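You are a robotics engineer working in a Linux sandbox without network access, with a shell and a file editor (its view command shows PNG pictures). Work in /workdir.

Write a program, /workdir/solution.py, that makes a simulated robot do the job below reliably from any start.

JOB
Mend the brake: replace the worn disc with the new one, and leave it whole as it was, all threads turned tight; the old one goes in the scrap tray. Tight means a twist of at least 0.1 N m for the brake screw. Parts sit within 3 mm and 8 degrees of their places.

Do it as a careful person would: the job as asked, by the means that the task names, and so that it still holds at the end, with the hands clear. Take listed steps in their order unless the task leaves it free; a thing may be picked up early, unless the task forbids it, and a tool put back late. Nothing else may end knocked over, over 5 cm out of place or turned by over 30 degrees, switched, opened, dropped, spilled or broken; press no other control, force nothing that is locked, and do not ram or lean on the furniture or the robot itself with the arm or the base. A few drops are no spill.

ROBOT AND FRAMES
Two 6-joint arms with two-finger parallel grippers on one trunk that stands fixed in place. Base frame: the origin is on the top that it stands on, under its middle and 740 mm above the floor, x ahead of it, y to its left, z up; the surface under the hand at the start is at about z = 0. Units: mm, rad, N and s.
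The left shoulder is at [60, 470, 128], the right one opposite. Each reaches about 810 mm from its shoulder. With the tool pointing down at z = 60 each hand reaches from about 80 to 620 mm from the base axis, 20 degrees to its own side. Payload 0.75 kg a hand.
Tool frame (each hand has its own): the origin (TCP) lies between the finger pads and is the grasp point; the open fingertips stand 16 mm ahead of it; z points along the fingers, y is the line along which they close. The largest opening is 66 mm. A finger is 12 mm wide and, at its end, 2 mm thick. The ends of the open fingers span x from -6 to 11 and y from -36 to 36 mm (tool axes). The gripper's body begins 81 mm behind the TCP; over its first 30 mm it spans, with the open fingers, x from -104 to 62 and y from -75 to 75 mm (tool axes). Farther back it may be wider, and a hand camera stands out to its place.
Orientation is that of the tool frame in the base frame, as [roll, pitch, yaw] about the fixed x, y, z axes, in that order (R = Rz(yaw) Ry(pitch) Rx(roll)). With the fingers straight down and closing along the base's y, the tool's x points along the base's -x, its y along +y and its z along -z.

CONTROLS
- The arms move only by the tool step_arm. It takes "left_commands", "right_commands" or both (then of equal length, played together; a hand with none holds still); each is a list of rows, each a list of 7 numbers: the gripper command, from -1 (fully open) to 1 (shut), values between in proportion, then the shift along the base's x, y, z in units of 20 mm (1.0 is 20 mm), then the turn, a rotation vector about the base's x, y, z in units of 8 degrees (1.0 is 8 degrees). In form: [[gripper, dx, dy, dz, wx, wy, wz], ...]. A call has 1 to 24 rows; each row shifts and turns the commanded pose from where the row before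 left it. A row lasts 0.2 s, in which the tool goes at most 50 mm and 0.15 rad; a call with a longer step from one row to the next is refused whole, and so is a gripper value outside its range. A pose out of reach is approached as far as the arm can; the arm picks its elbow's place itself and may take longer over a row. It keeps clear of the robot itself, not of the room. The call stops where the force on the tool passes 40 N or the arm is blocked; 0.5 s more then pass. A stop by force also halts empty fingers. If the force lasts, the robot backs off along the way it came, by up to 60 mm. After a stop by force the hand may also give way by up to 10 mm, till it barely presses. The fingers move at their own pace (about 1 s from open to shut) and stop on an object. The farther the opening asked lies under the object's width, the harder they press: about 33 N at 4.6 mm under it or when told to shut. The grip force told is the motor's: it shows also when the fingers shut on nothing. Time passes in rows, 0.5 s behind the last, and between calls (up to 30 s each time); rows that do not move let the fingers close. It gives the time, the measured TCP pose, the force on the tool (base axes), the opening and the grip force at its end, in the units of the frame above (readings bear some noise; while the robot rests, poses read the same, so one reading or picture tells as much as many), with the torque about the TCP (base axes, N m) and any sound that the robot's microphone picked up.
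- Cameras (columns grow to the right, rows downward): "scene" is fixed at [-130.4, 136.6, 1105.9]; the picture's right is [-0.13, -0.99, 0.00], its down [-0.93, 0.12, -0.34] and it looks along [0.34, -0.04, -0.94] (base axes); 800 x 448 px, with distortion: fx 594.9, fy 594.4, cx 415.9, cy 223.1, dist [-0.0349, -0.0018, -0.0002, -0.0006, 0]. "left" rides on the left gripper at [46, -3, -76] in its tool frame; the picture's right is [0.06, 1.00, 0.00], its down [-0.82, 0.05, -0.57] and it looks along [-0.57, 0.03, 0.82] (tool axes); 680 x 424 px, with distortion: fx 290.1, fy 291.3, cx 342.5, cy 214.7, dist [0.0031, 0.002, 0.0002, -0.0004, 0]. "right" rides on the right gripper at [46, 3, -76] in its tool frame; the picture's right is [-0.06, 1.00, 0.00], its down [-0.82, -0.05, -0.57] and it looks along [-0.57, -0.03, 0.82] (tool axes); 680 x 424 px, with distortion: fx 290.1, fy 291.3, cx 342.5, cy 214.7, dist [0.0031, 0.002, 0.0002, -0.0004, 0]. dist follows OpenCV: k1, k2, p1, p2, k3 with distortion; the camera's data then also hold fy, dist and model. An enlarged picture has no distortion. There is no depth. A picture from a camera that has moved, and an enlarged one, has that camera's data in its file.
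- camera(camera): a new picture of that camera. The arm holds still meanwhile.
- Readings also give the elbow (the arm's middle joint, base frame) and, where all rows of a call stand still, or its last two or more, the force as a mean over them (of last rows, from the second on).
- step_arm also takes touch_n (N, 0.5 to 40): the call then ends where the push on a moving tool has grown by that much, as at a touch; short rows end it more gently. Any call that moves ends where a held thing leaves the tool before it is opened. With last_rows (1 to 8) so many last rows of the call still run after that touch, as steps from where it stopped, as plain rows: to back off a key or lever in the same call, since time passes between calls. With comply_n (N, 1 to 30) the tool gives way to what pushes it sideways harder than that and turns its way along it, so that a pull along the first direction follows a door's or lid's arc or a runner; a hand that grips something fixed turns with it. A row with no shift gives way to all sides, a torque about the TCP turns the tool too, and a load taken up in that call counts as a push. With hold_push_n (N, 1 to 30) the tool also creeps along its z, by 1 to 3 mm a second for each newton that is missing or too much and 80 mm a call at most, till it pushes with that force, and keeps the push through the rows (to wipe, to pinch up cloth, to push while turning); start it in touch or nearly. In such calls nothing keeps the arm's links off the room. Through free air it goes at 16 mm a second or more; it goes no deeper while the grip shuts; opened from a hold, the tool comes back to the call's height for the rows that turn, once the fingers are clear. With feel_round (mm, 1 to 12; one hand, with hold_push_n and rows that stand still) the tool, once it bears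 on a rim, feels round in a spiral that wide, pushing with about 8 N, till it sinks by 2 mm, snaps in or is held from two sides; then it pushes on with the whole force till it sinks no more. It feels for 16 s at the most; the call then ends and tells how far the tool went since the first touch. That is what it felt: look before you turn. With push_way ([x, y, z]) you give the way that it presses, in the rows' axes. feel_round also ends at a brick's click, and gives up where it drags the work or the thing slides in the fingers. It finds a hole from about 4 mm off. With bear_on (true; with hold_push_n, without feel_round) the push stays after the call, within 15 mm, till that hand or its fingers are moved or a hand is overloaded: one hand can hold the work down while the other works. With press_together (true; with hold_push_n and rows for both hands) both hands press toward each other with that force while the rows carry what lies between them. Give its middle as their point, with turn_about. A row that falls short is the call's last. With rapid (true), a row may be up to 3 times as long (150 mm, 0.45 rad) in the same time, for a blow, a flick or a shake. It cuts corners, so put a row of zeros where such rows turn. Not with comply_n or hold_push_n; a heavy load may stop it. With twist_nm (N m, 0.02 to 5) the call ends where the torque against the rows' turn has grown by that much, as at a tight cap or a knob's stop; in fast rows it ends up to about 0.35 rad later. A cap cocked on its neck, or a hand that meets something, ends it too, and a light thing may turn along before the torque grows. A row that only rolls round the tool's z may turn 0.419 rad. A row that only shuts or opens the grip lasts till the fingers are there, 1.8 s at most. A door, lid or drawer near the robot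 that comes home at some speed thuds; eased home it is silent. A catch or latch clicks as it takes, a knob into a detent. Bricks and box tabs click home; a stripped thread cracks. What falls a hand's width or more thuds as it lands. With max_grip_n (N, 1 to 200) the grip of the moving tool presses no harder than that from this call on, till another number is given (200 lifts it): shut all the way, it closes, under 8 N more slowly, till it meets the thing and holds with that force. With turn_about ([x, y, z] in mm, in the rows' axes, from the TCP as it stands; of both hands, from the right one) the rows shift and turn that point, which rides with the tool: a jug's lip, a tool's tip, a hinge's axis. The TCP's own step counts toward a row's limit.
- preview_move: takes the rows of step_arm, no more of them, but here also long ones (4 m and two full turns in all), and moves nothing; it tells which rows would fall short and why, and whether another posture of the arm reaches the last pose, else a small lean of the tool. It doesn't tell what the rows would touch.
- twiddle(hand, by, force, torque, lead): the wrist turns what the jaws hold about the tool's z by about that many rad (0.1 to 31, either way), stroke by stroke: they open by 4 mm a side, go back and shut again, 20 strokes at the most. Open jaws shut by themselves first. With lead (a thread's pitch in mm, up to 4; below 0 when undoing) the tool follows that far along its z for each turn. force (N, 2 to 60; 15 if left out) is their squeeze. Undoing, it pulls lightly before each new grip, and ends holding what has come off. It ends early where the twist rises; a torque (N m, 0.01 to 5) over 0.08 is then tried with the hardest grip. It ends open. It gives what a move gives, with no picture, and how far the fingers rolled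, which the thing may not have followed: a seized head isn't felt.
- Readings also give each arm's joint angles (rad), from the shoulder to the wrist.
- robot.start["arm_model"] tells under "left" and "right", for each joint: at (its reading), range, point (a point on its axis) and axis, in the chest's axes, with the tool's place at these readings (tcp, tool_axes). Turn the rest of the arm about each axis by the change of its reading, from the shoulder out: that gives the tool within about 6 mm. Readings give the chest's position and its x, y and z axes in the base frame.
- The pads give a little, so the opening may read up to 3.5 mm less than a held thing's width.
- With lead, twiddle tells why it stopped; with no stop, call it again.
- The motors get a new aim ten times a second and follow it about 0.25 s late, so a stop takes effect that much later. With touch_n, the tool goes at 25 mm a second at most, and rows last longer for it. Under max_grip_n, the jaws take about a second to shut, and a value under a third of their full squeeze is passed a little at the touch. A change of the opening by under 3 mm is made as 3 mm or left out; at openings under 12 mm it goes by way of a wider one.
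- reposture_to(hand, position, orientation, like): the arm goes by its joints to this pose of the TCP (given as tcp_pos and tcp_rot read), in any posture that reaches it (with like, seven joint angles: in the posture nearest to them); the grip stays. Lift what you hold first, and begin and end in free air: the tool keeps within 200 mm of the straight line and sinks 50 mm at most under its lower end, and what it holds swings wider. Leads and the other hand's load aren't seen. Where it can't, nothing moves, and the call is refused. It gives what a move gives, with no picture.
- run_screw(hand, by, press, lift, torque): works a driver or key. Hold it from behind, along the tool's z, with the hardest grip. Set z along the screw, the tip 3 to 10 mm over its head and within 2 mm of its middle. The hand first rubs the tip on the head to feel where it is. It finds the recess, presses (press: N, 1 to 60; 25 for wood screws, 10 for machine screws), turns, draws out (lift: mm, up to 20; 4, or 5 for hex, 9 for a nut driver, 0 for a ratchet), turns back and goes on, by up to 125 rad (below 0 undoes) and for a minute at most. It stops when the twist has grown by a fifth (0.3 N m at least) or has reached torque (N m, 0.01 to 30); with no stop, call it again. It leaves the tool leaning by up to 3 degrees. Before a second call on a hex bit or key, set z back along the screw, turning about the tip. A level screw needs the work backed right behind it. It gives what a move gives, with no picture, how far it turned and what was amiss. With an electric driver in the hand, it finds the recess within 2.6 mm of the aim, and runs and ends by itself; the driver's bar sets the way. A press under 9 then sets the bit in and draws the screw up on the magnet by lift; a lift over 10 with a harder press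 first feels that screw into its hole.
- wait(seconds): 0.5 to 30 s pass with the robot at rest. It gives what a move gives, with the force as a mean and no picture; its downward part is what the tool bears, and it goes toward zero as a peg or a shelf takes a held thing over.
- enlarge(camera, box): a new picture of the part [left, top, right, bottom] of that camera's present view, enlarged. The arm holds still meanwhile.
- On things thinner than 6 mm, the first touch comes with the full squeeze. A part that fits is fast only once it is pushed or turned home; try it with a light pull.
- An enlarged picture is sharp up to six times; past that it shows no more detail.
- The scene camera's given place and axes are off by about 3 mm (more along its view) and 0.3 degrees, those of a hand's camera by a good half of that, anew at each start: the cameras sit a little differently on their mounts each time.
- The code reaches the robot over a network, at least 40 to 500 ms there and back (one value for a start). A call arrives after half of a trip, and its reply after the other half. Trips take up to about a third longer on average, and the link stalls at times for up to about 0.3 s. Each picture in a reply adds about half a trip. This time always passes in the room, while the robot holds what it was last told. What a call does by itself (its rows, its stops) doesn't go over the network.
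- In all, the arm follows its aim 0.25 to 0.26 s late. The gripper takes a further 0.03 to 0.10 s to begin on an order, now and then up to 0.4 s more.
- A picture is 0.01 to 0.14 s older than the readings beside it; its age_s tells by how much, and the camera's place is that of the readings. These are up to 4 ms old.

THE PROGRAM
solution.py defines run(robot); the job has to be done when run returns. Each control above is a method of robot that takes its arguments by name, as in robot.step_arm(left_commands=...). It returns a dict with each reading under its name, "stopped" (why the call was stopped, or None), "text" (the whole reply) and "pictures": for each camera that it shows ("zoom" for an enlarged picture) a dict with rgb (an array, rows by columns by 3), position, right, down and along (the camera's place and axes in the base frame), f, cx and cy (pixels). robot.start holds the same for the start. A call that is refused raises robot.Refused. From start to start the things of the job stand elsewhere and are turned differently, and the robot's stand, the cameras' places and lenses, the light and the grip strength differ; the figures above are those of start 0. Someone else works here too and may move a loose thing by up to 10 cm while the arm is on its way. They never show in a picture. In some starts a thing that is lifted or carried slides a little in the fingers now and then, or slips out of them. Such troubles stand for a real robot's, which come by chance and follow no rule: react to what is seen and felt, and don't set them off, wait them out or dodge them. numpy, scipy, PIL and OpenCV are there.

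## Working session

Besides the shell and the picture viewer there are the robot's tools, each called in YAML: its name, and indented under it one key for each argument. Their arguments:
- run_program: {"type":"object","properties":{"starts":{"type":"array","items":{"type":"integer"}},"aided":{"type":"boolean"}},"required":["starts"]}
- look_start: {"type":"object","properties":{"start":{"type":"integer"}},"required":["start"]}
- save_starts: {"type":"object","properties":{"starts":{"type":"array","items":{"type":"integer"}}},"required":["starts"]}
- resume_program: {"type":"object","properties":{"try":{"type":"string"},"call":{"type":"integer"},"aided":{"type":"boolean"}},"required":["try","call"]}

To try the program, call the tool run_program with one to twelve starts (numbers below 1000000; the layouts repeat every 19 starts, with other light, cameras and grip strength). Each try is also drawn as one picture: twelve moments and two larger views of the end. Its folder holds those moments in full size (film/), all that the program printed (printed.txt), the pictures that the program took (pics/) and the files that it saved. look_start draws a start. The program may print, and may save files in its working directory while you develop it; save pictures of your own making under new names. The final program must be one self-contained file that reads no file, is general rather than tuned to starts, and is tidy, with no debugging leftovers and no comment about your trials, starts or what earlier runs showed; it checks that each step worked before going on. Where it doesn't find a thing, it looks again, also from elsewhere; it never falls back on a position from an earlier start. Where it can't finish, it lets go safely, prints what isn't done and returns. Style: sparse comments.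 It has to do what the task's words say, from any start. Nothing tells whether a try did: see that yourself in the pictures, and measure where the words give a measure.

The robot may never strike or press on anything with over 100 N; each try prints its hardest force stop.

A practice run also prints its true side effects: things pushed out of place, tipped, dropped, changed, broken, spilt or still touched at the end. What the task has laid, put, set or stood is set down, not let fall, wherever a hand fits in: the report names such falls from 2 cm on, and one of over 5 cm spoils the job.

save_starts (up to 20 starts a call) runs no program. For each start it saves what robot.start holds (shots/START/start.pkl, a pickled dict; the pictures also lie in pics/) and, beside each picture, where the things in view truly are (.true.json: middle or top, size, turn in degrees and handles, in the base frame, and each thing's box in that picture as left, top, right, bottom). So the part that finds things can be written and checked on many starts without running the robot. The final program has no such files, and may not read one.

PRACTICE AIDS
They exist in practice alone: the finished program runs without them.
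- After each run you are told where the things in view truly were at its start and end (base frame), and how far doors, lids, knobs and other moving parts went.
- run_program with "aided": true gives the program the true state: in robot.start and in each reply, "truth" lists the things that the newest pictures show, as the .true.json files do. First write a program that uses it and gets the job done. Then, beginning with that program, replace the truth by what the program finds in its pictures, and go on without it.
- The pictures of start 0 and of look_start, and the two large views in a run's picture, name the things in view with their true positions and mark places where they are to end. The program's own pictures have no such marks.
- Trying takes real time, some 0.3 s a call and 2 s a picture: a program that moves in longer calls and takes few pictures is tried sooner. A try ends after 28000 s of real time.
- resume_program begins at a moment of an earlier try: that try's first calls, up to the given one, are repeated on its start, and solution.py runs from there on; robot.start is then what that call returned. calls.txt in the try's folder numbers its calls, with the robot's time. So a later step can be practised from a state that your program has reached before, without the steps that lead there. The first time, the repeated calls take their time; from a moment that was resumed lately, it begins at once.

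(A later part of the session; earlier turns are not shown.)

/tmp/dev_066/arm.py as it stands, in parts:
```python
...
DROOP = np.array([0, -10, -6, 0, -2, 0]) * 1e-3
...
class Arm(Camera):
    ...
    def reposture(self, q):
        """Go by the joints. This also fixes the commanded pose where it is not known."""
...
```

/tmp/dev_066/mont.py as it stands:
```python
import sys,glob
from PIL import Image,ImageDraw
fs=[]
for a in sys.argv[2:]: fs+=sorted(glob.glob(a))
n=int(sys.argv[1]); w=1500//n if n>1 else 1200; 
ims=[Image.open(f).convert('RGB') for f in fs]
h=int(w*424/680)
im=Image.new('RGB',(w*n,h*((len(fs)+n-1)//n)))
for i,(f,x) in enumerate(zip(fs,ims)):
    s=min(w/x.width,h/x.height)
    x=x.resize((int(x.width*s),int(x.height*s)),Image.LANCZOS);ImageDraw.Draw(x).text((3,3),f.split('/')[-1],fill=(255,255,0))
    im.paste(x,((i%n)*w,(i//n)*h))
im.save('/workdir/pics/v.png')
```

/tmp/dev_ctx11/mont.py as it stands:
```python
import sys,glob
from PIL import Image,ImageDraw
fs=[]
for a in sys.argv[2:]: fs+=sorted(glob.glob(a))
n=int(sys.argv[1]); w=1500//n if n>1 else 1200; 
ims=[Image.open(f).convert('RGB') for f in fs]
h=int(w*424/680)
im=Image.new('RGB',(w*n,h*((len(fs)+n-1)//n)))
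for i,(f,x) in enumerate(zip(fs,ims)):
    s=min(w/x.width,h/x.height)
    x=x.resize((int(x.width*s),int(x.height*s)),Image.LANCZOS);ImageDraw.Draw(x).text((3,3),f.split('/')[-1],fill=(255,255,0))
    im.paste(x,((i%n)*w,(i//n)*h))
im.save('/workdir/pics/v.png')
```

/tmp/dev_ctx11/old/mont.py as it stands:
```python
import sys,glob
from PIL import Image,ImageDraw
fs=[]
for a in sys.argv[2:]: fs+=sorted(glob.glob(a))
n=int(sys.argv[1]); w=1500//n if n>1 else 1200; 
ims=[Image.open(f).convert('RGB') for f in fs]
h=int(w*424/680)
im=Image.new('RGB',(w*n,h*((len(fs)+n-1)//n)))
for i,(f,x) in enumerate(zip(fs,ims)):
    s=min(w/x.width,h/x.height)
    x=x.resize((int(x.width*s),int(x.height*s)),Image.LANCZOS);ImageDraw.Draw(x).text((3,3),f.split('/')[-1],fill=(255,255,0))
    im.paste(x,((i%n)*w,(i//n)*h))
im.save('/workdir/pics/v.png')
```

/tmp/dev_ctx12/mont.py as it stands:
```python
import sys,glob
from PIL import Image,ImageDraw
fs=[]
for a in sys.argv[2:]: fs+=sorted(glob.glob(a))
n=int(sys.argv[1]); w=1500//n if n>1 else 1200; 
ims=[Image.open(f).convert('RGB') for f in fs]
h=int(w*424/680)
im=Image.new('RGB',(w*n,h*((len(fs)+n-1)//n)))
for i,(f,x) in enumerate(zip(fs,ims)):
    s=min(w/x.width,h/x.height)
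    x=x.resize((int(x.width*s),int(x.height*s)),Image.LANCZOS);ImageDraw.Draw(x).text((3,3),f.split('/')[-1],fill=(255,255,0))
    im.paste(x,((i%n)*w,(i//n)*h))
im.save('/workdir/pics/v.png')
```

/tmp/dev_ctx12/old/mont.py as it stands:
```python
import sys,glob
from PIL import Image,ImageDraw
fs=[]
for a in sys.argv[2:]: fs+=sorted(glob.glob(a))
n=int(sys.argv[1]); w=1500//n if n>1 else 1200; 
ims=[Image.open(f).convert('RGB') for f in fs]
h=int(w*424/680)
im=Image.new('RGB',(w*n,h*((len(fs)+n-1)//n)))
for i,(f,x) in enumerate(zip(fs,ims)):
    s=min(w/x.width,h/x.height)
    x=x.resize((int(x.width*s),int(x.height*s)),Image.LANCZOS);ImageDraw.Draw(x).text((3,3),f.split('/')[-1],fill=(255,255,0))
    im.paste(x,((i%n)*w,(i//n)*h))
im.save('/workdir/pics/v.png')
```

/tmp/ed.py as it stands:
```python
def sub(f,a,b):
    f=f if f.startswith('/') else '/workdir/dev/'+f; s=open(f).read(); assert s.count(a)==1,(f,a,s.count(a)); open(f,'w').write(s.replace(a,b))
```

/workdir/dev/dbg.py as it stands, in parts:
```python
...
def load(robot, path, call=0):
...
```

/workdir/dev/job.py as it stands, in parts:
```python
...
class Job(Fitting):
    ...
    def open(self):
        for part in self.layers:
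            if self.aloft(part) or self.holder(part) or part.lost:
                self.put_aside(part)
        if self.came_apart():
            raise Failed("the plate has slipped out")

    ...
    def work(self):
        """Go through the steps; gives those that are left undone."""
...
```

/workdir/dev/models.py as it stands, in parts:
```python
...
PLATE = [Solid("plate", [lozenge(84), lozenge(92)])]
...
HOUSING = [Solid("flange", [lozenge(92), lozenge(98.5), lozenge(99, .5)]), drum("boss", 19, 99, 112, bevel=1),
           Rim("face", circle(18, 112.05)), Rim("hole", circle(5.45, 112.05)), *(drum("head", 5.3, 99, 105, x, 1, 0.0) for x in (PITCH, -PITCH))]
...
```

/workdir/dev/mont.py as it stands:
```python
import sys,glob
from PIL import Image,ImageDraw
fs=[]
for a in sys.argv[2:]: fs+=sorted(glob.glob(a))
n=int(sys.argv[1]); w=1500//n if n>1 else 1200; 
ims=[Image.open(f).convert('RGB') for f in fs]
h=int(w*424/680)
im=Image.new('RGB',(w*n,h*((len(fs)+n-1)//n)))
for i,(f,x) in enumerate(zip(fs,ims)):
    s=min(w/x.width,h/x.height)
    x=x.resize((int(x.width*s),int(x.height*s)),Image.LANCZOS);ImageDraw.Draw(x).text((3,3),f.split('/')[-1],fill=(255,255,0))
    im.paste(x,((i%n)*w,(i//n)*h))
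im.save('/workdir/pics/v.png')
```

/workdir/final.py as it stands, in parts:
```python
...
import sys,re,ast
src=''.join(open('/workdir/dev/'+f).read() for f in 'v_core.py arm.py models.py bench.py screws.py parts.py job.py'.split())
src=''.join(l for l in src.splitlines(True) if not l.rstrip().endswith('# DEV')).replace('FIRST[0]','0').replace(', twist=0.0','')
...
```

```bash
cd /workdir; cat /tmp/m0_6.txt | tail -3; (for g in "19 20 21 22 23 24 25 26 27 28" "29 30 31 32 33 34 35 36 37"; do python dev/mock.py 0.004 $g | grep -v '!!\|saved' | cut -c1-170 > /tmp/m1_$(echo $g | cut -d' ' -f1).txt & done; wait; cat /tmp/m1_*.txt | grep -A12 Traceback | head -70; cat /tmp/m1_*.txt | grep -c mended;  cat /tmp/m1_*.txt | grep -v "==\|mended" | sort | uniq -c | sort -rn | head -30)
```

```text
== layout 9 sim 964 s, 612 calls, cpu 17 s {1: np.float64(0.0), -1: np.float64(0.0)} []
The brake is mended.
== layout 10 sim 991 s, 627 calls, cpu 14 s {1: np.float64(0.0), -1: np.float64(0.0)} []
Traceback (most recent call last):
  File "/workdir/solution.py", line 2045, in work
    step()
    ~~~~^^
  File "/workdir/solution.py", line 1978, in open
    raise Failed("the plate has slipped out")
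solution.Failed: the plate has slipped out

During handling of the above exception, another exception occurred:

Traceback (most recent call last):
  File "/workdir/solution.py", line 2088, in run
    left = job.work()
  File "/workdir/solution.py", line 2060, in work
    self.look_again()
    ~~~~~~~~~~~~~~~^^
  File "/workdir/solution.py", line 2035, in look_again
    self.trace(thing)
    ~~~~~~~~~~^^^^^^^
  File "/workdir/solution.py", line 1903, in trace
    return self.seat(part, self.misfit(part) < 3)
           ~~~~~~~~~^^^^^^^^^^^^^^^^^^^^^^^^^^^^^
  File "/workdir/solution.py", line 1581, in seat
--
Traceback (most recent call last):
  File "/workdir/solution.py", line 2045, in work
    step()
    ~~~~^^
  File "/workdir/solution.py", line 1996, in close
    self.mount(part)
    ~~~~~~~~~~^^^^^^
  File "/workdir/solution.py", line 1910, in mount
    arm, G = self.take(part, self.seats(part))
             ~~~~~~~~~^^^^^^^^^^^^^^^^^^^^^^^^
  File "/workdir/solution.py", line 1723, in take
    arm, G = self.grasp(part, goals)
             ~~~~~~~~~~^^^^^^^^^^^^^
--
Traceback (most recent call last):
  File "/workdir/solution.py", line 2088, in run
    left = job.work()
  File "/workdir/solution.py", line 2060, in work
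    self.look_again()
    ~~~~~~~~~~~~~~~^^
  File "/workdir/solution.py", line 2037, in look_again
    self.trace(self.plate)
    ~~~~~~~~~~^^^^^^^^^^^^
  File "/workdir/solution.py", line 1903, in trace
    return self.seat(part, self.misfit(part) < 3)
           ~~~~~~~~~^^^^^^^^^^^^^^^^^^^^^^^^^^^^^
  File "/workdir/solution.py", line 1581, in seat
--
Traceback (most recent call last):
  File "/workdir/solution.py", line 2045, in work
    step()
    ~~~~^^
  File "/workdir/solution.py", line 1978, in open
    raise Failed("the plate has slipped out")
solution.Failed: the plate has slipped out

During handling of the above exception, another exception occurred:

Traceback (most recent call last):
  File "/workdir/solution.py", line 2088, in run
    left = job.work()
  File "/workdir/solution.py", line 2060, in work
    self.look_again()
    ~~~~~~~~~~~~~~~^^
  File "/workdir/solution.py", line 2035, in look_again
    self.trace(thing)
11
     12 putting the cover back: the plate can't be put aside
     10 Traceback (most recent call last):
     10 
      7 putting the driver back: a place is out of reach
      6 taking the cover off: the plate has slipped out
      5 TypeError: can't multiply sequence by non-int of type 'numpy.bool'
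      5 During handling of the above exception, another exception occurred:
      5   File "/workdir/solution.py", line 2088, in run
      5   File "/workdir/solution.py", line 2060, in work
      5   File "/workdir/solution.py", line 2045, in work
      5   File "/workdir/solution.py", line 1903, in trace
      5   File "/workdir/solution.py", line 1581, in seat
      5     ~~~~~~~~~~~~~~~^^
      5     ~~~~^^
      5     step()
      5     self.motor.body = FRAME + disc + PLATE * self.plate.seated + (HOUSING if self.housing.seated else STUDS)
      5     self.look_again()
      5     return self.seat(part, self.misfit(part) < 3)
      5     left = job.work()
      5            ~~~~~~~~~^^^^^^^^^^^^^^^^^^^^^^^^^^^^^
      5                                      ~~~~~~^~~~~~~~~~~~~~~~~~~
      4 solution.Failed: the plate has slipped out
      4   File "/workdir/solution.py", line 2035, in look_again
      4   File "/workdir/solution.py", line 1978, in open
      4     ~~~~~~~~~~^^^^^^^
      4     self.trace(thing)
      4     raise Failed("the plate has slipped out")
      2 tightening the screws: the driver was missed
      2 putting the cover back: the plate has slipped out
      2 putting the cover back: the cover was missed
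```

```bash
cd /workdir; cat > /tmp/f1.py <<'E'
import sys; sys.path.insert(0,'/tmp')
from ed import sub
sub('parts.py','''FRAME + disc + PLATE * self.plate.seated + (HOUSING''','''FRAME + disc + (PLATE if self.plate.seated else []) + (HOUSING''')
E
python /tmp/f1.py; grep -n "\] \* (\|) \* (" dev/parts.py dev/bench.py dev/job.py dev/screws.py | cut -c1-190; ./mk.sh "" bench.py screws.py parts.py job.py; cat /tmp/m1_*.txt | grep -v "^  \|^$\|Traceback\|During" | cut -c1-130
```

```text
dev/parts.py:102:        others = [(self.motor.T, BARE[:3] + STUDS)] + [(self.where(self.housing), HOUSING)] * (part is self.plate)
dev/parts.py:242:                band = np.abs(((view.project(apply(T, X + 8 * UP)) - uv) * normal).sum(1)) * (X[:, 2] < 84)
dev/parts.py:270:        self.refuge = pose((self.tray.T - before)[:3, 3] * (1, 1, 0)) @ G
dev/parts.py:330:        return min(np.linalg.norm((apply(part.T, rim) - apply(G, rim)) * (1, 1, 0.6), axis=1).max() for G in self.seats(part))
dev/parts.py:351:        beside = [pose(T[:3, :2] @ (30, y) * (1, 1, 0) + (x, 0, tall + 30)) @ T for y in (-65, 65, -40, 40, 0) for x in (0, 20, 40, 60)]
dev/bench.py:144:            for roll in (0.0, 1.2, -1.2) * (arm.load is None):
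dev/screws.py:148:            views = [taker.picture()] + views[:1] * (back < 30)
dev/screws.py:299:            arm.play([arm.command(firm + shift + FRICTION_BAND * np.clip(shift / 0.004, -1, 1) * (lift == 0))])
dev/screws.py:305:        slack = arm.spin * np.sign(arm.twist) * (0.06 + min(0.15, abs(arm.twist) / 4))
dev/screws.py:314:        screw.misses = (screw.misses + 1) * (outcome is None)
dev/screws.py:333:        away, arm.focus = unit((arm.points[0] - head) * (1, 1, 0)), arm.hold[:3, 3]
The brake is mended.
== layout 0 sim 1014 s, 632 calls, cpu 9 s {1: np.float64(0.0), -1: np.float64(0.0)} []
The brake is mended.
== layout 1 sim 1029 s, 636 calls, cpu 9 s {1: np.float64(0.0), -1: np.float64(0.0)} []
tightening the screws: the driver slipped out of the hand
putting the driver back: a place is out of reach
putting the driver back: a place is out of reach
putting the driver back: a place is out of reach
putting the driver back: a place is out of reach
putting the driver back: a place is out of reach
putting the driver back: a place is out of reach
putting the driver back: a place is out of reach
Not done: putting the driver back
== layout 2 sim 1114 s, 687 calls, cpu 9 s {1: np.float64(0.0), -1: np.float64(0.0)} []
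taking the cover off: the plate has slipped out
solution.Failed: the plate has slipped out
TypeError: can't multiply sequence by non-int of type 'numpy.bool'
== layout 3 sim 473 s, 263 calls, cpu 4 s {1: np.float64(4.0), -1: np.float64(4.0)} []
putting the cover back: the cover was missed
solution.Failed: the cover was missed
TypeError: can't multiply sequence by non-int of type 'numpy.bool'
== layout 4 sim 670 s, 397 calls, cpu 7 s {1: np.float64(4.0), -1: np.float64(4.0)} []
taking the cover off: the plate has slipped out
solution.Failed: the plate has slipped out
TypeError: can't multiply sequence by non-int of type 'numpy.bool'
== layout 5 sim 613 s, 324 calls, cpu 5 s {1: np.float64(4.0), -1: np.float64(4.0)} []
putting the worn disc in the scrap tray: the worn disc slipped out of the hand
putting the cover back: the housing was missed
The brake is mended.
== layout 6 sim 1005 s, 613 calls, cpu 8 s {1: np.float64(0.0), -1: np.float64(0.0)} []
taking the cover off: the plate has slipped out
The brake is mended.
== layout 7 sim 1022 s, 646 calls, cpu 10 s {1: np.float64(0.0), -1: np.float64(0.0)} []
putting the cover back: the plate has slipped out
putting the cover back: the plate can't be put aside
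putting the cover back: the plate can't be put aside
putting the cover back: the plate can't be put aside
putting the cover back: the plate can't be put aside
putting the cover back: the plate can't be put aside
putting the cover back: the plate can't be put aside
Not done: putting the cover back; tightening the screws; putting the driver back
== layout 8 sim 907 s, 509 calls, cpu 11 s {1: np.float64(4.0), -1: np.float64(4.0)} []
putting the cover back: the cover does not lie on its seat
tightening the screws: the driver was missed
tightening the screws: the driver was missed
The brake is mended.
== layout 9 sim 1110 s, 724 calls, cpu 10 s {1: np.float64(0.0), -1: np.float64(0.0)} []
fitting the new disc: the new disc is not where it was
The brake is mended.
== layout 10 sim 1000 s, 629 calls, cpu 9 s {1: np.float64(0.0), -1: np.float64(0.0)} []
taking the cover off: the plate has slipped out
solution.Failed: the plate has slipped out
TypeError: can't multiply sequence by non-int of type 'numpy.bool'
== layout 11 sim 488 s, 271 calls, cpu 4 s {1: np.float64(4.0), -1: np.float64(4.0)} []
putting the cover back: the cover was missed
The brake is mended.
== layout 12 sim 1063 s, 655 calls, cpu 7 s {1: np.float64(0.0), -1: np.float64(0.0)} []
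The brake is mended.
== layout 13 sim 976 s, 618 calls, cpu 8 s {1: np.float64(0.0), -1: np.float64(0.0)} []
The brake is mended.
== layout 14 sim 969 s, 614 calls, cpu 9 s {1: np.float64(0.0), -1: np.float64(0.0)} []
taking the cover off: the plate has slipped out
solution.Failed: the plate has slipped out
TypeError: can't multiply sequence by non-int of type 'numpy.bool'
== layout 15 sim 488 s, 267 calls, cpu 4 s {1: np.float64(4.0), -1: np.float64(4.0)} []
The brake is mended.
== layout 16 sim 1042 s, 649 calls, cpu 9 s {1: np.float64(0.0), -1: np.float64(0.0)} []
putting the cover back: the plate has slipped out
putting the cover back: the plate can't be put aside
putting the cover back: the plate can't be put aside
putting the cover back: the plate can't be put aside
putting the cover back: the plate can't be put aside
putting the cover back: the plate can't be put aside
putting the cover back: the plate can't be put aside
Not done: putting the cover back; tightening the screws; putting the driver back
== layout 17 sim 832 s, 494 calls, cpu 15 s {1: np.float64(4.0), -1: np.float64(4.0)} []
undoing the screws: the driver was missed
taking the cover off: the plate has slipped out
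The brake is mended.
== layout 18 sim 1342 s, 879 calls, cpu 17 s {1: np.float64(0.0), -1: np.float64(0.0)} []
```

```bash
cd /workdir; cat > dev/x29.py <<'E'


def run(robot):
    job = load(robot, "066_start67/step4", 299)
    for arm in job.arms:
        arm.reposture(arm.q + DROOP)
    FIRST[0] = 3
    job.steps = job.steps[:7]
    print(job.work())
E
./mk.sh "" bench.py screws.py parts.py job.py x29.py; cat runs/066_start67/printed.txt | grep -v '!!' | head -20; python - <<'E'
import pickle
s=pickle.load(open('/workdir/runs/066_start67/step4.pkl','rb'))
print(s[0].keys(), s[0]['layers'], {k:(None if v[0] is None else v[0][:3,3].round(),v[1]) for k,v in s[2].items()})
E
```

```text
saved step1 at 20 t 32.1
saved step2 at 226 t 390.7
saved step3 at 265 t 459.4
saved step4 at 299 t 522.7
saved step5 at 329 t 567.5
saved step6 at 381 t 633.2
putting the cover back: the cover can't be put aside
putting the cover back: the cover is out of reach
putting the cover back: the cover is out of reach
putting the cover back: the cover is out of reach
Not done: putting the cover back; tightening the screws; putting the driver back
dict_keys(['layers', 'rack', 'refuge', 'screws']) ['cover'] {'motor': (array([132.,  47.,   0.]), False), 'driver': (array([ -56., -143.,   17.]), False), 'tray': (array([ 89., 233.,   0.]), False), 'worn': (None, True), 'new': (array([  64., -210.,   11.]), False), 'cover': (array([170., 353., -92.]), False), 'housing': (None, False), 'plate': (None, False)}
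```

resume_program:
  try: "066_start67"
  call: 299
  aided: true

```text
start 67: the program ran to its end; ended at 881 s after 242 calls; force stops 0; side effects: none; picture: runs/067_start67/film.png
truly, at the start (base frame, mm): joint motor middle [130.0, 51.0, 52.0], turned 68.0 degrees; new disc middle [60.0, -206.0, 13.0], turned 176.0 degrees; pressure plate middle [130.0, 51.0, 88.0], turned 68.0 degrees; green magnet housing middle [130.0, 51.0, 102.0], turned 68.0 degrees; brake screw middle [117.0, 19.0, 96.0], turned 68.0 degrees; brake screw middle [143.0, 82.0, 96.0], turned 68.0 degrees; scrap tray top [88.0, 235.0, 4.0], turned 85.0 degrees; scrap tray middle [88.0, 235.0, 15.0], turned 85.0 degrees
truly, at the end (base frame, mm): joint motor middle [130.0, 51.0, 52.0], turned 68.0 degrees; new disc middle [130.0, 51.0, 80.0], turned 157.0 degrees; pressure plate middle [130.0, 50.0, 88.0], turned 68.0 degrees; green magnet housing middle [130.0, 51.0, 102.0], turned 68.0 degrees; brake screw middle [117.0, 19.0, 100.0], turned -133.0 degrees; brake screw middle [143.0, 82.0, 100.0], turned 57.0 degrees; worn disc middle [75.0, 238.0, 8.0], turned 26.0 degrees; scrap tray top [75.0, 239.0, 4.0], turned 83.0 degrees; scrap tray middle [75.0, 239.0, 15.0], turned 83.0 degrees; repair board middle [23.0, -226.0, 9.0], turned 101.0 degrees; cross screwdriver middle [-48.0, -238.0, 25.0], turned 98.0 degrees; brake leaflet middle [-285.0, -36.0, 133.0], turned 88.0 degrees
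   !! 538.9 None ["left hand out of reach, approached as far as the arm can: row 23 (row 23: the arm would meet the robot's body; short by 7.0 mm and 0.087 rad)"]
   !! 540.8 None ["left hand out of reach, approached as far as the arm can: row 1 (row 1: the arm would meet the robot's body; short by 21.0 mm and 0.122 rad)"]
taking the cover off: the plate has slipped out
saved step4 at 323 t 565.0
saved step5 at 354 t 616.7
saved step6 at 401 t 676.9
putting the cover back: the housing has slid in the fingers
saved step7 at 541 t 880.1
[]
```

```bash
cd /workdir; grep -v "^   *\(lower\|unsettled\)" runs/067_start67/log.txt | cut -c1-200 | grep -v "fit motor" | head -120
```

```text
  fit housing 0.91 130 [169.73 354.66   3.51] [ 0.05  1.42 -0.01] [0.67 0.04 0.2 ]
plate shows 0.03 39 band 8
  fit housing 0.93 134 [171.93 354.26   3.14] [ 2.25  1.02 -0.38] [ 0.75 -0.24 -0.19]
plate shows 0.06 36 band 7
TROUBLE taking the cover off the plate has slipped out 541.8
Traceback (most recent call last):
  File "solution.py", line 2045, in work
    step()
    ~~~~^^
  File "solution.py", line 1978, in open
    raise Failed("the plate has slipped out")
<run_path>.Failed: the plate has slipped out
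  fit plate 0.46 51 [126.43  48.49 112.51] [-5.78  1.09 24.51] [-1.02 -5.52 26.45]
  fit plate 0.83 211 [172.7  197.05   1.2 ] [-0.25 -0.25 -4.8 ] [-0.37 -0.75  0.6 ]
saved step4 at 323 t 565.0
plan worn disc 0.18 left lean 12 cam [-0.93 -0.31  0.21] [ 88.52 233.17   8.  ]
take worn disc [0.51 0.53 1.34] [-0.74 -0.78 -1.11] [-2.2  5.1  5.2] 583.7
   gripped 44.5 [0.19 0.96 1.43] [-0.77 -0.68 -1.34] [-0.98  4.41  4.98]
   lifted [  0.54   1.38 -13.7 ] [ 1.64  0.14 -0.75] [ 1.9 -4.1 -1.7]
  fit worn disc 1.00 215 [130.75  47.56 114.4 ] [ 0.23 -0.71 -0.  ] [ 0.29 -0.38  0.37]
  fit worn disc 1.00 126 [ 88.45 231.73 117.51] [ 0.11 -0.1  -0.34] [-0.29 -0.16 -0.21]
  fit tray 1.00 208 [ 80.17 240.36  28.53] [-8.31  6.96  3.53] [-0.06  0.33 -1.82]
   down [0.14 1.18 0.78] [ 0.8  4.4 15.9]
  fit worn disc 0.99 173 [ 78.61 234.97   6.18] [-1.75 -4.13 -1.04] [-1.05  0.02 -0.02]
saved step5 at 354 t 616.7
plan new disc 3.33 right lean 32 cam [-0.61  0.59  0.52] [132.21  47.4   80.  ]
plan new disc 3.33 right lean 32 cam [-0.61  0.59  0.52] [132.21  47.4   80.  ]
  fit new disc 0.98 127 [  64.1  -207.89   13.27] [0.5  2.08 2.45] [ 0.65  1.   -0.37]
  fit new disc 1.00 214 [  64.83 -208.46   12.66] [ 0.73 -0.57 -0.61] [-0.7  -0.34  0.05]
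take new disc [ 0.79  0.87 -0.07] [ 1.23 -0.61  0.29] [-1.  -5.5  9.3] 634.7
   gripped 44.8 [-0.38  0.08 -0.07] [ 1.27 -0.58  0.58] [ 0.27 -0.96  2.88]
   lifted [0. 0. 0.] [0. 0. 0.] [ 0.27 -0.96  2.88]
  fit new disc 1.00 215 [  62.79 -210.36   52.48] [ 0.32 -0.23 -0.22] [ 0.07  0.37 -0.12]
  fit new disc 0.99 149 [177.37  99.73 136.02] [ 0.03 -0.03  0.06] [ 0.44 -0.32  0.01]
  fit new disc 1.00 204 [132.61  47.47 120.84] [-0.02 -0.06 -0.07] [-0.68  0.38  0.14]
  fit new disc 0.99 190 [132.41  47.43 110.71] [ 0.    0.01 -0.02] [-0.32  0.06  0.17]
hover [  0.1   -0.02 -30.99] [0.15 0.25 0.22] 649.9 [  1.18 -17.45  -7.89   5.16   0.58  -0.1 ]
  fit new disc 1.00 183 [131.05  47.29 103.98] [ 0.   -0.    0.01] [-0.09  0.03 -0.03]
   sunk [  1.07   0.28 -23.87] [ 0.94 -0.3   0.3 ] [-0.3 -2.1  0.4]
  fit new disc 0.99 170 [130.33  48.29  95.01] [-0.01  0.01 -0.06] [ 0.13  0.05 -0.01]
  fit new disc 1.00 167 [131.74  47.8   91.88] [ 0.03  0.01 -0.04] [ 0.24 -0.68  0.01]
hover [  0.28  -0.11 -11.29] [-0.1   0.98  0.25] 663.8 [  1.1  -18.52  -9.26   1.68   0.22   1.1 ]
  fit new disc 1.00 157 [132.18  47.61  81.26] [-0.01 -0.02 -0.12] [0.43 0.34 0.04]
   sunk [ 0.22 -0.31 -1.32] [0.17 0.57 0.12] [-0.4 -3.   2.7]
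   seated [ 0.19 -0.37 -0.99] [0.46 0.29 0.48] [-0.7 -7.9  9.9]
  fit new disc 1.00 139 [132.07  47.33  78.22] [-0.14 -0.07 -1.78] [-0.38 -0.34 -0.87]
  fit new disc 1.00 139 [132.05  47.3   78.03] [-0.02 -0.03 -0.19] [-0.38 -0.08 -0.26]
   left [-0.15  0.11 78.03] [ -0.93   0.27 -91.13] misfit 1.3 [('joint', [130.0, 51.0, 52.0], 68.0, 0), ('new d', [130.0, 51.0, 80.0], 157.0, 0), ('press', [171.0, 202.0, 4.0], 120.0, 180), ('green', 
saved step6 at 401 t 676.9
plan plate 2.23 left lean 16 cam [ 0.59 -0.76  0.26] [132.21  47.4   88.  ]
plan plate 2.23 left lean 16 cam [ 0.59 -0.76  0.26] [132.21  47.4   88.  ]
  fit plate 0.96 106 [173.74 197.91   2.17] [ 0.64  0.6  -1.83] [0.77 0.14 0.19]
plan plate 2.49 left lean 13 cam [ 0.77 -0.61  0.2 ] [132.21  47.4   88.  ]
  fit plate 0.97 107 [174.22 198.07   2.46] [0.48 0.16 0.3 ] [ 0.28 -0.05 -0.07]
  fit plate 0.95 143 [173.94 197.9    2.87] [-0.28 -0.17  0.41] [-0.96 -0.05 -0.16]
take plate [-0.04 -0.06  0.33] [-0.52  0.06  0.13] [-1.6  3.9  7.4] 708.7
   gripped 49.8 [-1.6  -0.68  0.53] [-0.62  0.14  0.11] [-0.36  3.13  6.49]
   lifted [0. 0. 0.] [0. 0. 0.] [-0.36  3.13  6.49]
  fit plate 0.93 148 [174.41 202.38  41.7 ] [1.33 0.95 0.13] [-0.23 -0.06  0.74]
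  fit plate 0.92 142 [196.94  18.48 136.36] [ 0.21 -0.42  0.56] [-0.1  -0.2  -0.12]
  fit plate 0.93 186 [131.28  48.02 119.76] [ 0.06  0.15 -0.08] [-0.54 -0.2   0.1 ]
  fit plate 0.93 185 [131.96  47.58 110.17] [-0.11 -0.11  0.16] [ 0.07  0.12 -0.18]
hover [ -0.16   0.62 -24.14] [ 0.05 -0.07  0.04] 741.3 [  0.16 -18.71  -9.7   -3.14  -1.4    0.37]
  fit plate 0.92 184 [132.38  47.57 101.04] [0.18 0.17 0.37] [ 0.46 -0.46  0.17]
   sunk [ -0.18  -0.1  -13.07] [-0.75 -0.11 -0.05] [-1.2  3.7 -1.1]
  fit plate 0.92 183 [132.4   47.44 101.07] [-0. -0.  0.] [ 0.03  0.02 -0.  ]
  fit plate 0.90 179 [131.67  46.95  99.  ] [-0.36  0.2  -0.4 ] [1.02 0.32 0.12]
hover [  0.31   0.12 -10.42] [0.69 0.34 0.  ] 749.6 [ -0.95 -18.48  -9.1   -4.33  -1.67   1.19]
  fit plate 0.91 183 [132.07  47.75  92.52] [ 0.23 -0.23  0.18] [-2.49  0.24 -0.18]
   sunk [ 0.15 -0.24 -4.41] [-1.16 -2.06  0.28] [-1.1  1.2  0.4]
   seated [0.55 0.38 1.05] [-1.69 -2.28  0.48] [-2.4  5.7  7.9]
  fit plate 0.93 126 [131.91  47.23  88.28] [-0.3  -0.16  0.28] [-0.01  0.03  0.23]
  fit plate 0.95 129 [131.87  47.18  88.45] [-0.04 -0.06  0.17] [-0.16 -0.28 -0.  ]
   left [-0.33  0.23 88.45] [  -0.39    0.27 -179.77] misfit 0.5 [('joint', [130.0, 51.0, 52.0], 68.0, 0), ('new d', [130.0, 51.0, 80.0], 157.0, 0), ('press', [130.0, 50.0, 88.0], 68.0, 180), ('green'
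plan housing 0.35 left lean 16 cam [-0.26  0.93  0.27] [132.21  47.4   96.  ]
plan housing 0.35 left lean 16 cam [-0.26  0.93  0.27] [132.21  47.4   96.  ]
  fit housing 0.98 158 [171.67 353.08   4.21] [ 1.99 -0.16  0.69] [ 0.83 -0.61 -0.43]
  fit housing 1.00 238 [171.15 353.1    4.2 ] [-0.52  0.02 -0.01] [-0.05  0.04 -0.01]
take housing [ 0.09 -0.61  0.17] [-1.05 -0.21 -0.18] [-0.8 -0.3  1. ] 781.7
   gripped 37.5 [ 0.19 -0.61  0.17] [-1.05 -0.21 -0.18] [ 0.24 -0.4   1.6 ]
   lifted [0. 0. 0.] [0. 0. 0.] [ 0.24 -0.4   1.6 ]
  fit housing 1.00 209 [171.06 354.34  45.54] [ 0.43 -1.17 -0.22] [-0.63 -8.82  0.32]
TROUBLE putting the cover back the housing has slid in the fingers 785.6
Traceback (most recent call last):
  File "solution.py", line 2045, in work
    step()
    ~~~~^^
  File "solution.py", line 1996, in close
    self.mount(part)
    ~~~~~~~~~~^^^^^^
  File "solution.py", line 1910, in mount
    arm, G = self.take(part, self.seats(part))
             ~~~~~~~~~^^^^^^^^^^^^^^^^^^^^^^^^
  File "solution.py", line 1725, in take
    part.T = self.see_load(arm, strict=self.aloft(part, G))
             ~~~~~~~~~~~~~^^^^^^^^^^^^^^^^^^^^^^^^^^^^^^^^^
  File "solution.py", line 1684, in see_load
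    raise Failed(f"the {part.name} has slid in the fingers")
<run_path>.Failed: the housing has slid in the fingers
   down [-1.71 -1.06  3.56] [ 0.1 -2.  19.2]
  fit housing 1.00 201 [175.33 353.7    3.69] [ 2.43 -0.32  3.06] [-0.19 -1.9   0.31]
  fit housing 0.97 281 [177.24 354.22   3.62] [-3.26 -3.46 -0.38] [ 0.17 -0.11 -0.21]
plan housing 0.35 left lean 16 cam [-0.26  0.93  0.27] [132.21  47.4   96.  ]
plan housing 0.35 left lean 16 cam [-0.26  0.93  0.27] [132.21  47.4   96.  ]
  fit housing 0.98 158 [175.47 353.5    4.09] [-1.83 -0.79  0.09] [ 0.52 -0.56 -0.05]
  fit housing 1.00 238 [175.02 353.7    4.29] [-0.45  0.2   0.19] [-0.01 -0.01 -0.08]
take housing [-0.95  1.5  -0.5 ] [-0.06 -0.15 -0.02] [ 0.3 -1.   1.4] 836.7
   gripped 37.5 [-0.79  1.13  0.22] [-0.2  -0.31 -0.05] [ 0.04 -0.03  2.69]
   lifted [0. 0. 0.] [0. 0. 0.] [ 0.04 -0.03  2.69]
  fit housing 0.99 211 [173.9  355.84  44.26] [ 0.47  0.38 -0.06] [ 0.05 -0.01 -0.02]
  fit housing 0.86 177 [175.61  -5.83 135.78] [ 0.11  0.16 -0.2 ] [-0.25 -0.45  0.02]
  fit housing 0.96 256 [131.72  48.62 118.07] [-0.02  0.02  0.09] [0.05 0.03 0.  ]
  fit housing 0.95 253 [132.9   47.29 110.57] [0.02 0.01 0.03] [ 0.02  0.02 -0.01]
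hover [  0.39   0.23 -15.08] [ 1.1   0.09 -0.13] 864.2 [ -0.91 -25.96  -8.2   -3.62  -1.42   1.35]
  fit housing 0.97 258 [131.78  46.87 103.85] [-0.01  0.01 -0.  ] [ 0.02 -0.02  0.01]
   sunk [ 0.08  0.35 -7.74] [ 0.19 -0.16 -0.09] [-0.5 -0.2  1.2]
  fit housing 0.97 258 [132.14  47.04 103.72] [-0.01 -0.02 -0.02] [-0.01 -0.01  0.  ]
  fit housing 0.95 252 [132.16  47.03 103.57] [0. 0. 0.] [-0.04  0.01  0.  ]
hover [ 0.08  0.41 -7.42] [ 0.1  -0.01 -0.13] 867.3 [ -0.91 -25.96  -8.13  -3.74  -1.16   1.35]
  fit housing 0.96 256 [132.1  47.9  97.4] [-0.07 -0.09 -0.02] [0.1  0.51 0.08]
```

View /workdir/runs/067_start67/film.png

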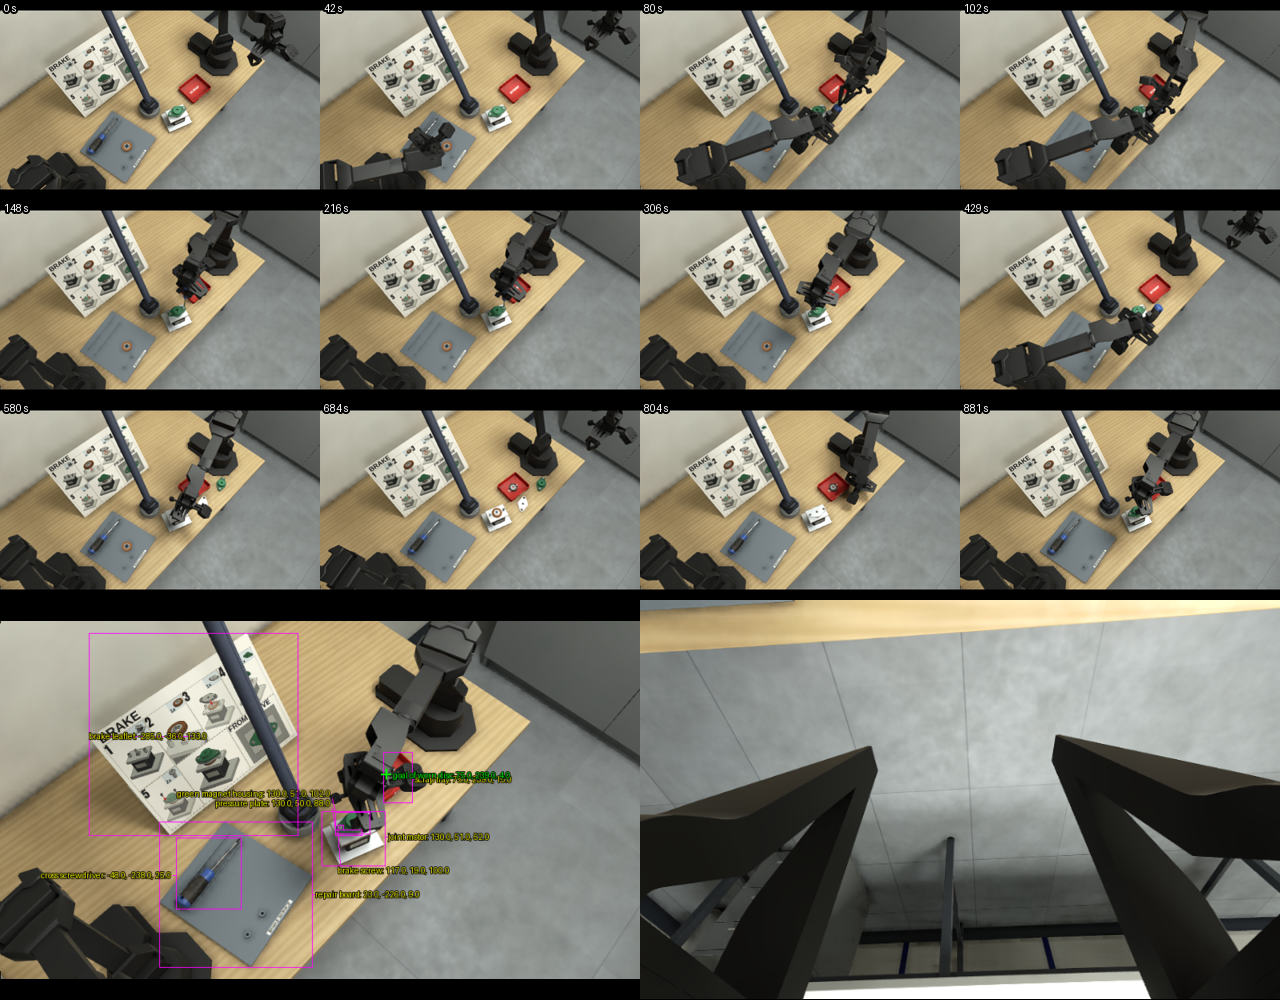

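```bash
cd /workdir; cat /tmp/pick.py; cat dev/dv.py | head -60; ls runs/067_start67/pics | wc -l; ls runs/067_start67/pics | grep png | sed -n '1,200p' | tr '\n' ' ' | cut -c1-1500
```

```text
import re,glob,os
def pics(run):
    calls=[(int(l.split()[0]),float(l.split()[1])) for l in open(run+'/calls.txt') if l.split()[-1] in('enlarge','camera')]
    fs=sorted((f for f in glob.glob(run+'/pics/*.png') if not os.path.basename(f).startswith('000')),key=lambda f:int(os.path.basename(f).split('_')[0]))
    assert len(calls)==len(fs),(run,len(calls),len(fs))
    return [(c,t,f) for (c,t),f in zip(calls,fs)]
def last_pic(run,step):
    m=re.search(r'saved %s at (\d+)'%step,open(run+'/log.txt').read())
    if not m: return None
    return [f for c,t,f in pics(run) if c<=int(m.group(1))][-1]
if __name__=='__main__':
    for r in sorted(glob.glob('/workdir/runs/06[56]_start*')): print(r[-11:],[ (last_pic(r,s) or '')[-12:] for s in('step4','step7')])
import sys,json,glob,pickle,os
sys.path.insert(0,'/workdir/dev')
import numpy as np, cv2
from PIL import Image
np.set_printoptions(precision=2,suppress=True,linewidth=170)
def loadpic(f):
    f=f.replace('.png','').replace('.json','')
    d=json.load(open(f+'.json')); d['rgb']=np.array(Image.open(f+'.png').convert('RGB')); return d
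def draw(V,view,items,scale=1):
    im=cv2.resize(view.rgb,None,fx=scale,fy=scale,interpolation=cv2.INTER_CUBIC)
    cols=[(255,0,0),(255,0,255),(0,255,255),(255,255,0),(0,0,255)]
    for j,(T,body) in enumerate(items):
        X,uv,n,o=V.edge_points(view,T,body,[x for k,x in enumerate(items) if k!=j],gap=4)
        for u in ((uv+.5)*scale-.5).round().astype(int): im[u[1],u[0]]=cols[j%5]; im[u[1],min(u[0]+1,im.shape[1]-1)]=cols[j%5]
    return im
def mont(ims,n=2,w=700,f='/workdir/pics/v.png'):
    h=int(max(i.shape[0]*w/i.shape[1] for i in ims))
    out=np.zeros((h*((len(ims)+n-1)//n),w*n,3),np.uint8)
    for k,i in enumerate(ims):
        x=cv2.resize(i,(w,int(i.shape[0]*w/i.shape[1])),interpolation=cv2.INTER_AREA) if i.shape[1]!=w else i
        out[(k//n)*h:(k//n)*h+x.shape[0],(k%n)*w:(k%n+1)*w]=x
    Image.fromarray(out).save(f)
def fitdims(V,mk,d,keys,sets,reach=3,iters=4,verbose=True):
    """sets: list of [views, T]; joint fit of dims and poses by finite differences on matched edges"""
    from scipy.optimize import least_squares
    for it in range(iters):
        body=mk(d); data=[]
        for S in sets:
            S[1],s,c=V.fit_pose(S[0],body,S[1],(10,10,10,4,4,5),(reach,),pivot=(0,0,90))
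            rows,r,J,w=V.fit_pose.last
            cols=[]
            for k in keys:
                d2=dict(d);d2[k]+=0.1;b2=mk(d2);col=[]
                for view,C,X,found,normal,trust,owner in rows:
                    Tc=V.inv(C)@S[1];uv=view.project(V.apply(Tc,X));dd=np.zeros(len(X))
                    for i in np.unique(owner):
                        if body[i].points.shape==b2[i].points.shape and np.allclose(body[i].points,b2[i].points): continue
                        def sd(piece):
                            L=view.project(V.apply(Tc,piece.outline(Tc))).astype(np.float32)
                            return np.array([cv2.pointPolygonTest(L,(float(a),float(b)),True) for a,b in uv[owner==i]]),L.mean(0)
                        a,c0=sd(body[i]);b,_=sd(b2[i])
                        dd[owner==i]=(b-a)/0.1*np.sign(((uv[owner==i]-c0)*normal[owner==i]).sum(1))
                    col.append(dd)
                cols.append(np.concatenate(col))
            data.append((J,np.array(cols).T,r,w,s))
        H=np.eye(len(keys))*0.5;g=np.zeros(len(keys))
        for J,K,r,w,s in data:
            A=np.linalg.inv(J.T@(J*w[:,None])+np.eye(6)*1e-3);B=J.T@(K*w[:,None])
            H+=K.T@(K*w[:,None])-B.T@A@B;g+=K.T@(w*r)-B.T@A@(J.T@(w*r))
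        dl=np.linalg.solve(H,g)
        for k,x in zip(keys,dl): d[k]=d[k]+x
    if verbose: print(' '.join(f"{k}={d[k]:.2f}±{e:.2f}" for k,e in zip(keys,np.sqrt(np.diag(np.linalg.inv(H))))),np.array([x[4] for x in data]))
def bundle(V,mk,d,sets,reaches=(8,5,3,2),free=(0,1,2,3,4,5),sd=None):
    """d: dict of dims; sets: list of [view, C, T, others]; joint least squares on distances to the projected outlines"""
    from scipy.optimize import least_squares
    keys=list(d); x0=np.array([d[k] for k in keys],float); free=list(free)
    for reach in reaches:
        body=mk(d); data=[]
        for v,C,T,others in sets:
            X,uv,n,o=V.edge_points(v,V.inv(C)@T,body,[(V.inv(C)@To,b) for To,b in others]); off,st=V.nearest_edges(v,uv,n,reach)
110
343_zoom.png 349_zoom.png 355_zoom.png 360_scene.png 361_zoom.png 364_zoom.png 367_left.png 368_zoom.png 372_zoom.png 375_zoom.png 386_zoom.png 389_left.png 401_zoom.png 406_zoom.png 408_zoom.png 415_zoom.png 418_zoom.png 422_zoom.png 425_zoom.png 427_zoom.png 429_zoom.png 433_zoom.png 442_zoom.png 449_zoom.png 457_zoom.png 460_zoom.png 462_zoom.png 470_zoom.png 476_zoom.png 479_zoom.png 484_zoom.png 493_zoom.png 494_zoom.png 496_zoom.png 501_zoom.png 509_zoom.png 514_zoom.png 516_zoom.png 524_zoom.png 539_zoom.png 542_scene.png 543_zoom.png 547_left.png 548_zoom.png 551_zoom.png 553_zoom.png 560_zoom.png 564_zoom.png 568_zoom.png 574_zoom.png 583_zoom.png 584_zoom.png 585_zoom.png 587_zoom.png 594_zoom.png 
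```

```bash
cd /workdir/runs/067_start67/pics; python ../../../dev/mont.py 3 343_zoom.png 349_zoom.png 355_zoom.png 364_zoom.png 368_zoom.png 476_zoom.png 479_zoom.png 524_zoom.png 584_zoom.png
```

```text
(no output)
```

View /workdir/pics/v.png

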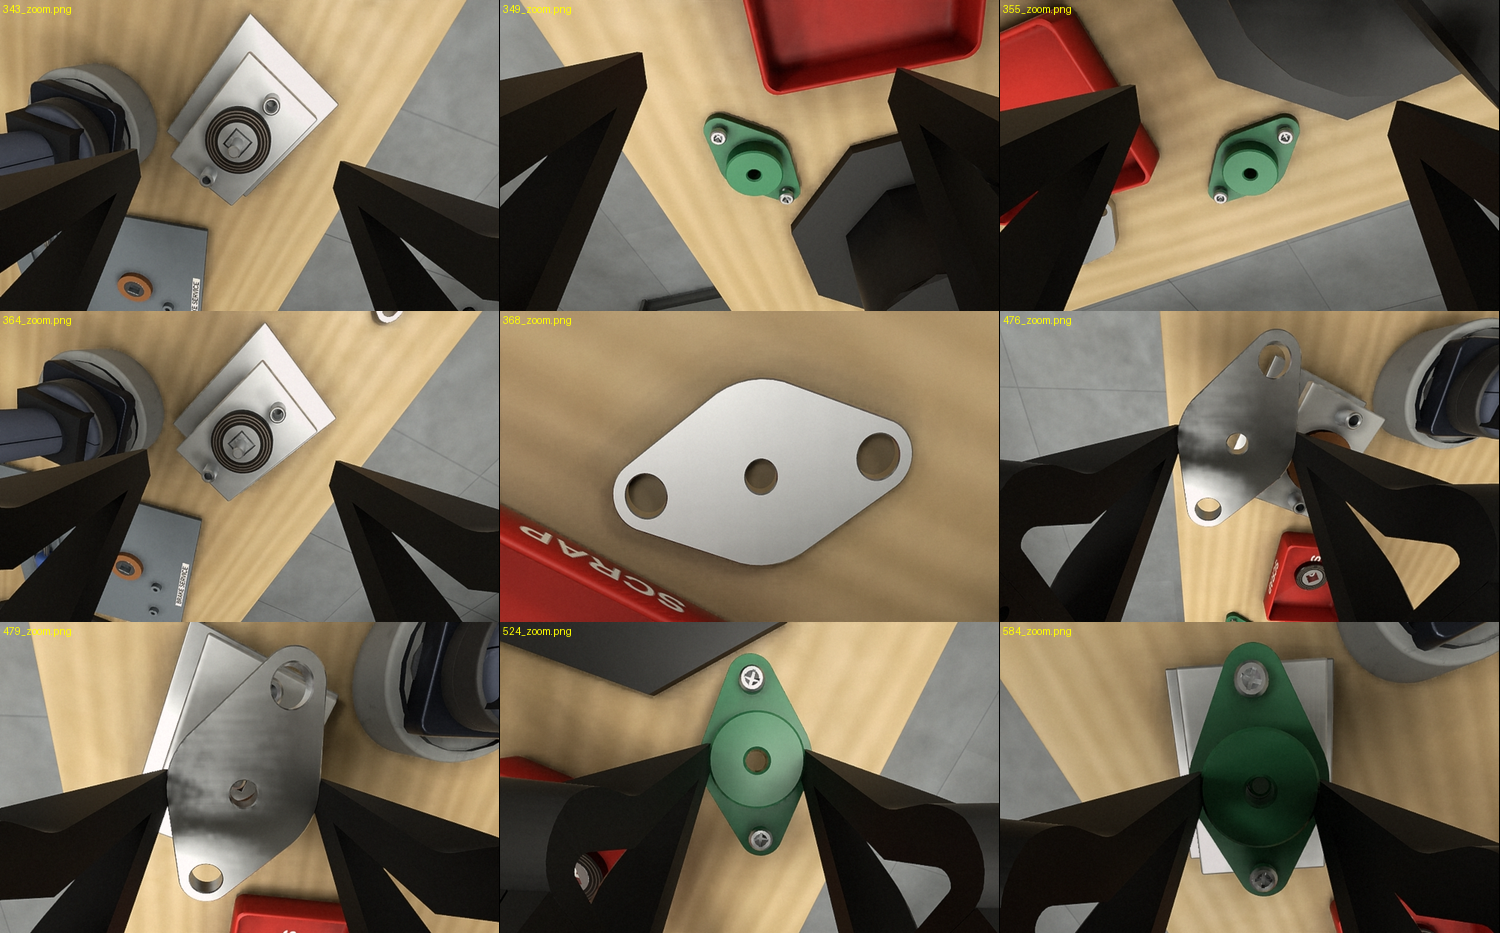

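```bash
cd /workdir; for d in runs/066_start*; do echo "== $d $(( ${d##*start} % 19 ))"; grep -v '!!\|saved' $d/printed.txt | cut -c1-140 | uniq -c | head -6; done
```

```text
== runs/066_start57 0
      1 The brake is mended.
== runs/066_start58 1
      1 The brake is mended.
== runs/066_start59 2
      1 taking the cover off: the cover can't be put aside
      1 The brake is mended.
== runs/066_start61 4
      2 taking the cover off: the plate was missed
      1 taking the cover off: stopped in row 1 (left hand): the held thing left the tool; the commanded pose is now the measured one
      1 taking the cover off: the motor is not where it was
      1 Not done: taking the cover off; putting the worn disc in the scrap tray; fitting the new disc; putting the cover back; tightening the screws
== runs/066_start62 5
      2 laying the driver down: the new disc slipped out of the hand
      1 putting the cover back: the motor is not where it was
      1 tightening the screws: the motor is not where it was
      2 tightening the screws: the driver was missed
      1 Traceback (most recent call last):
      1   File "<frozen runpy>", line 203, in _run_module_as_main
== runs/066_start63 6
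      1 The brake is mended.
== runs/066_start64 7
      2 putting the worn disc in the scrap tray: the worn disc slipped out of the hand
      2 putting the worn disc in the scrap tray: the worn disc is out of reach
      1 Not done: putting the worn disc in the scrap tray; fitting the new disc; putting the cover back; tightening the screws; putting the driver b
== runs/066_start67 10
      1 putting the cover back: the cover can't be put aside
      3 putting the cover back: the cover is out of reach
      1 Not done: putting the cover back; tightening the screws; putting the driver back
== runs/066_start71 14
      1 putting the cover back: the cover does not reach its seat
      1 putting the cover back: the cover is not where it was
      2 putting the cover back: the cover can't be put aside
      1 Not done: putting the cover back; tightening the screws; putting the driver back
== runs/066_start72 15
      1 undoing the screws: the driver slipped out of the hand
      3 undoing the screws: the driver is out of reach
      1 Not done: undoing the screws; laying the driver down; taking the cover off; putting the worn disc in the scrap tray; fitting the new disc; p
== runs/066_start73 16
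      1 The brake is mended.
== runs/066_start75 18
      2 taking the cover off: the motor is not where it was
      1 taking the cover off: the plate was missed
      1 taking the cover off: the motor is not where it was
      1 Not done: taking the cover off; putting the worn disc in the scrap tray; fitting the new disc; putting the cover back; tightening the screws
```

```bash
cd /workdir; ./mk.sh "" bench.py screws.py parts.py job.py; cp solution.py /tmp/sol_068.py; rm -rf /tmp/dev_068; mkdir /tmp/dev_068; cp dev/{v_core,arm,models,bench,screws,parts,job}.py /tmp/dev_068/
```

```text
(no output)
```

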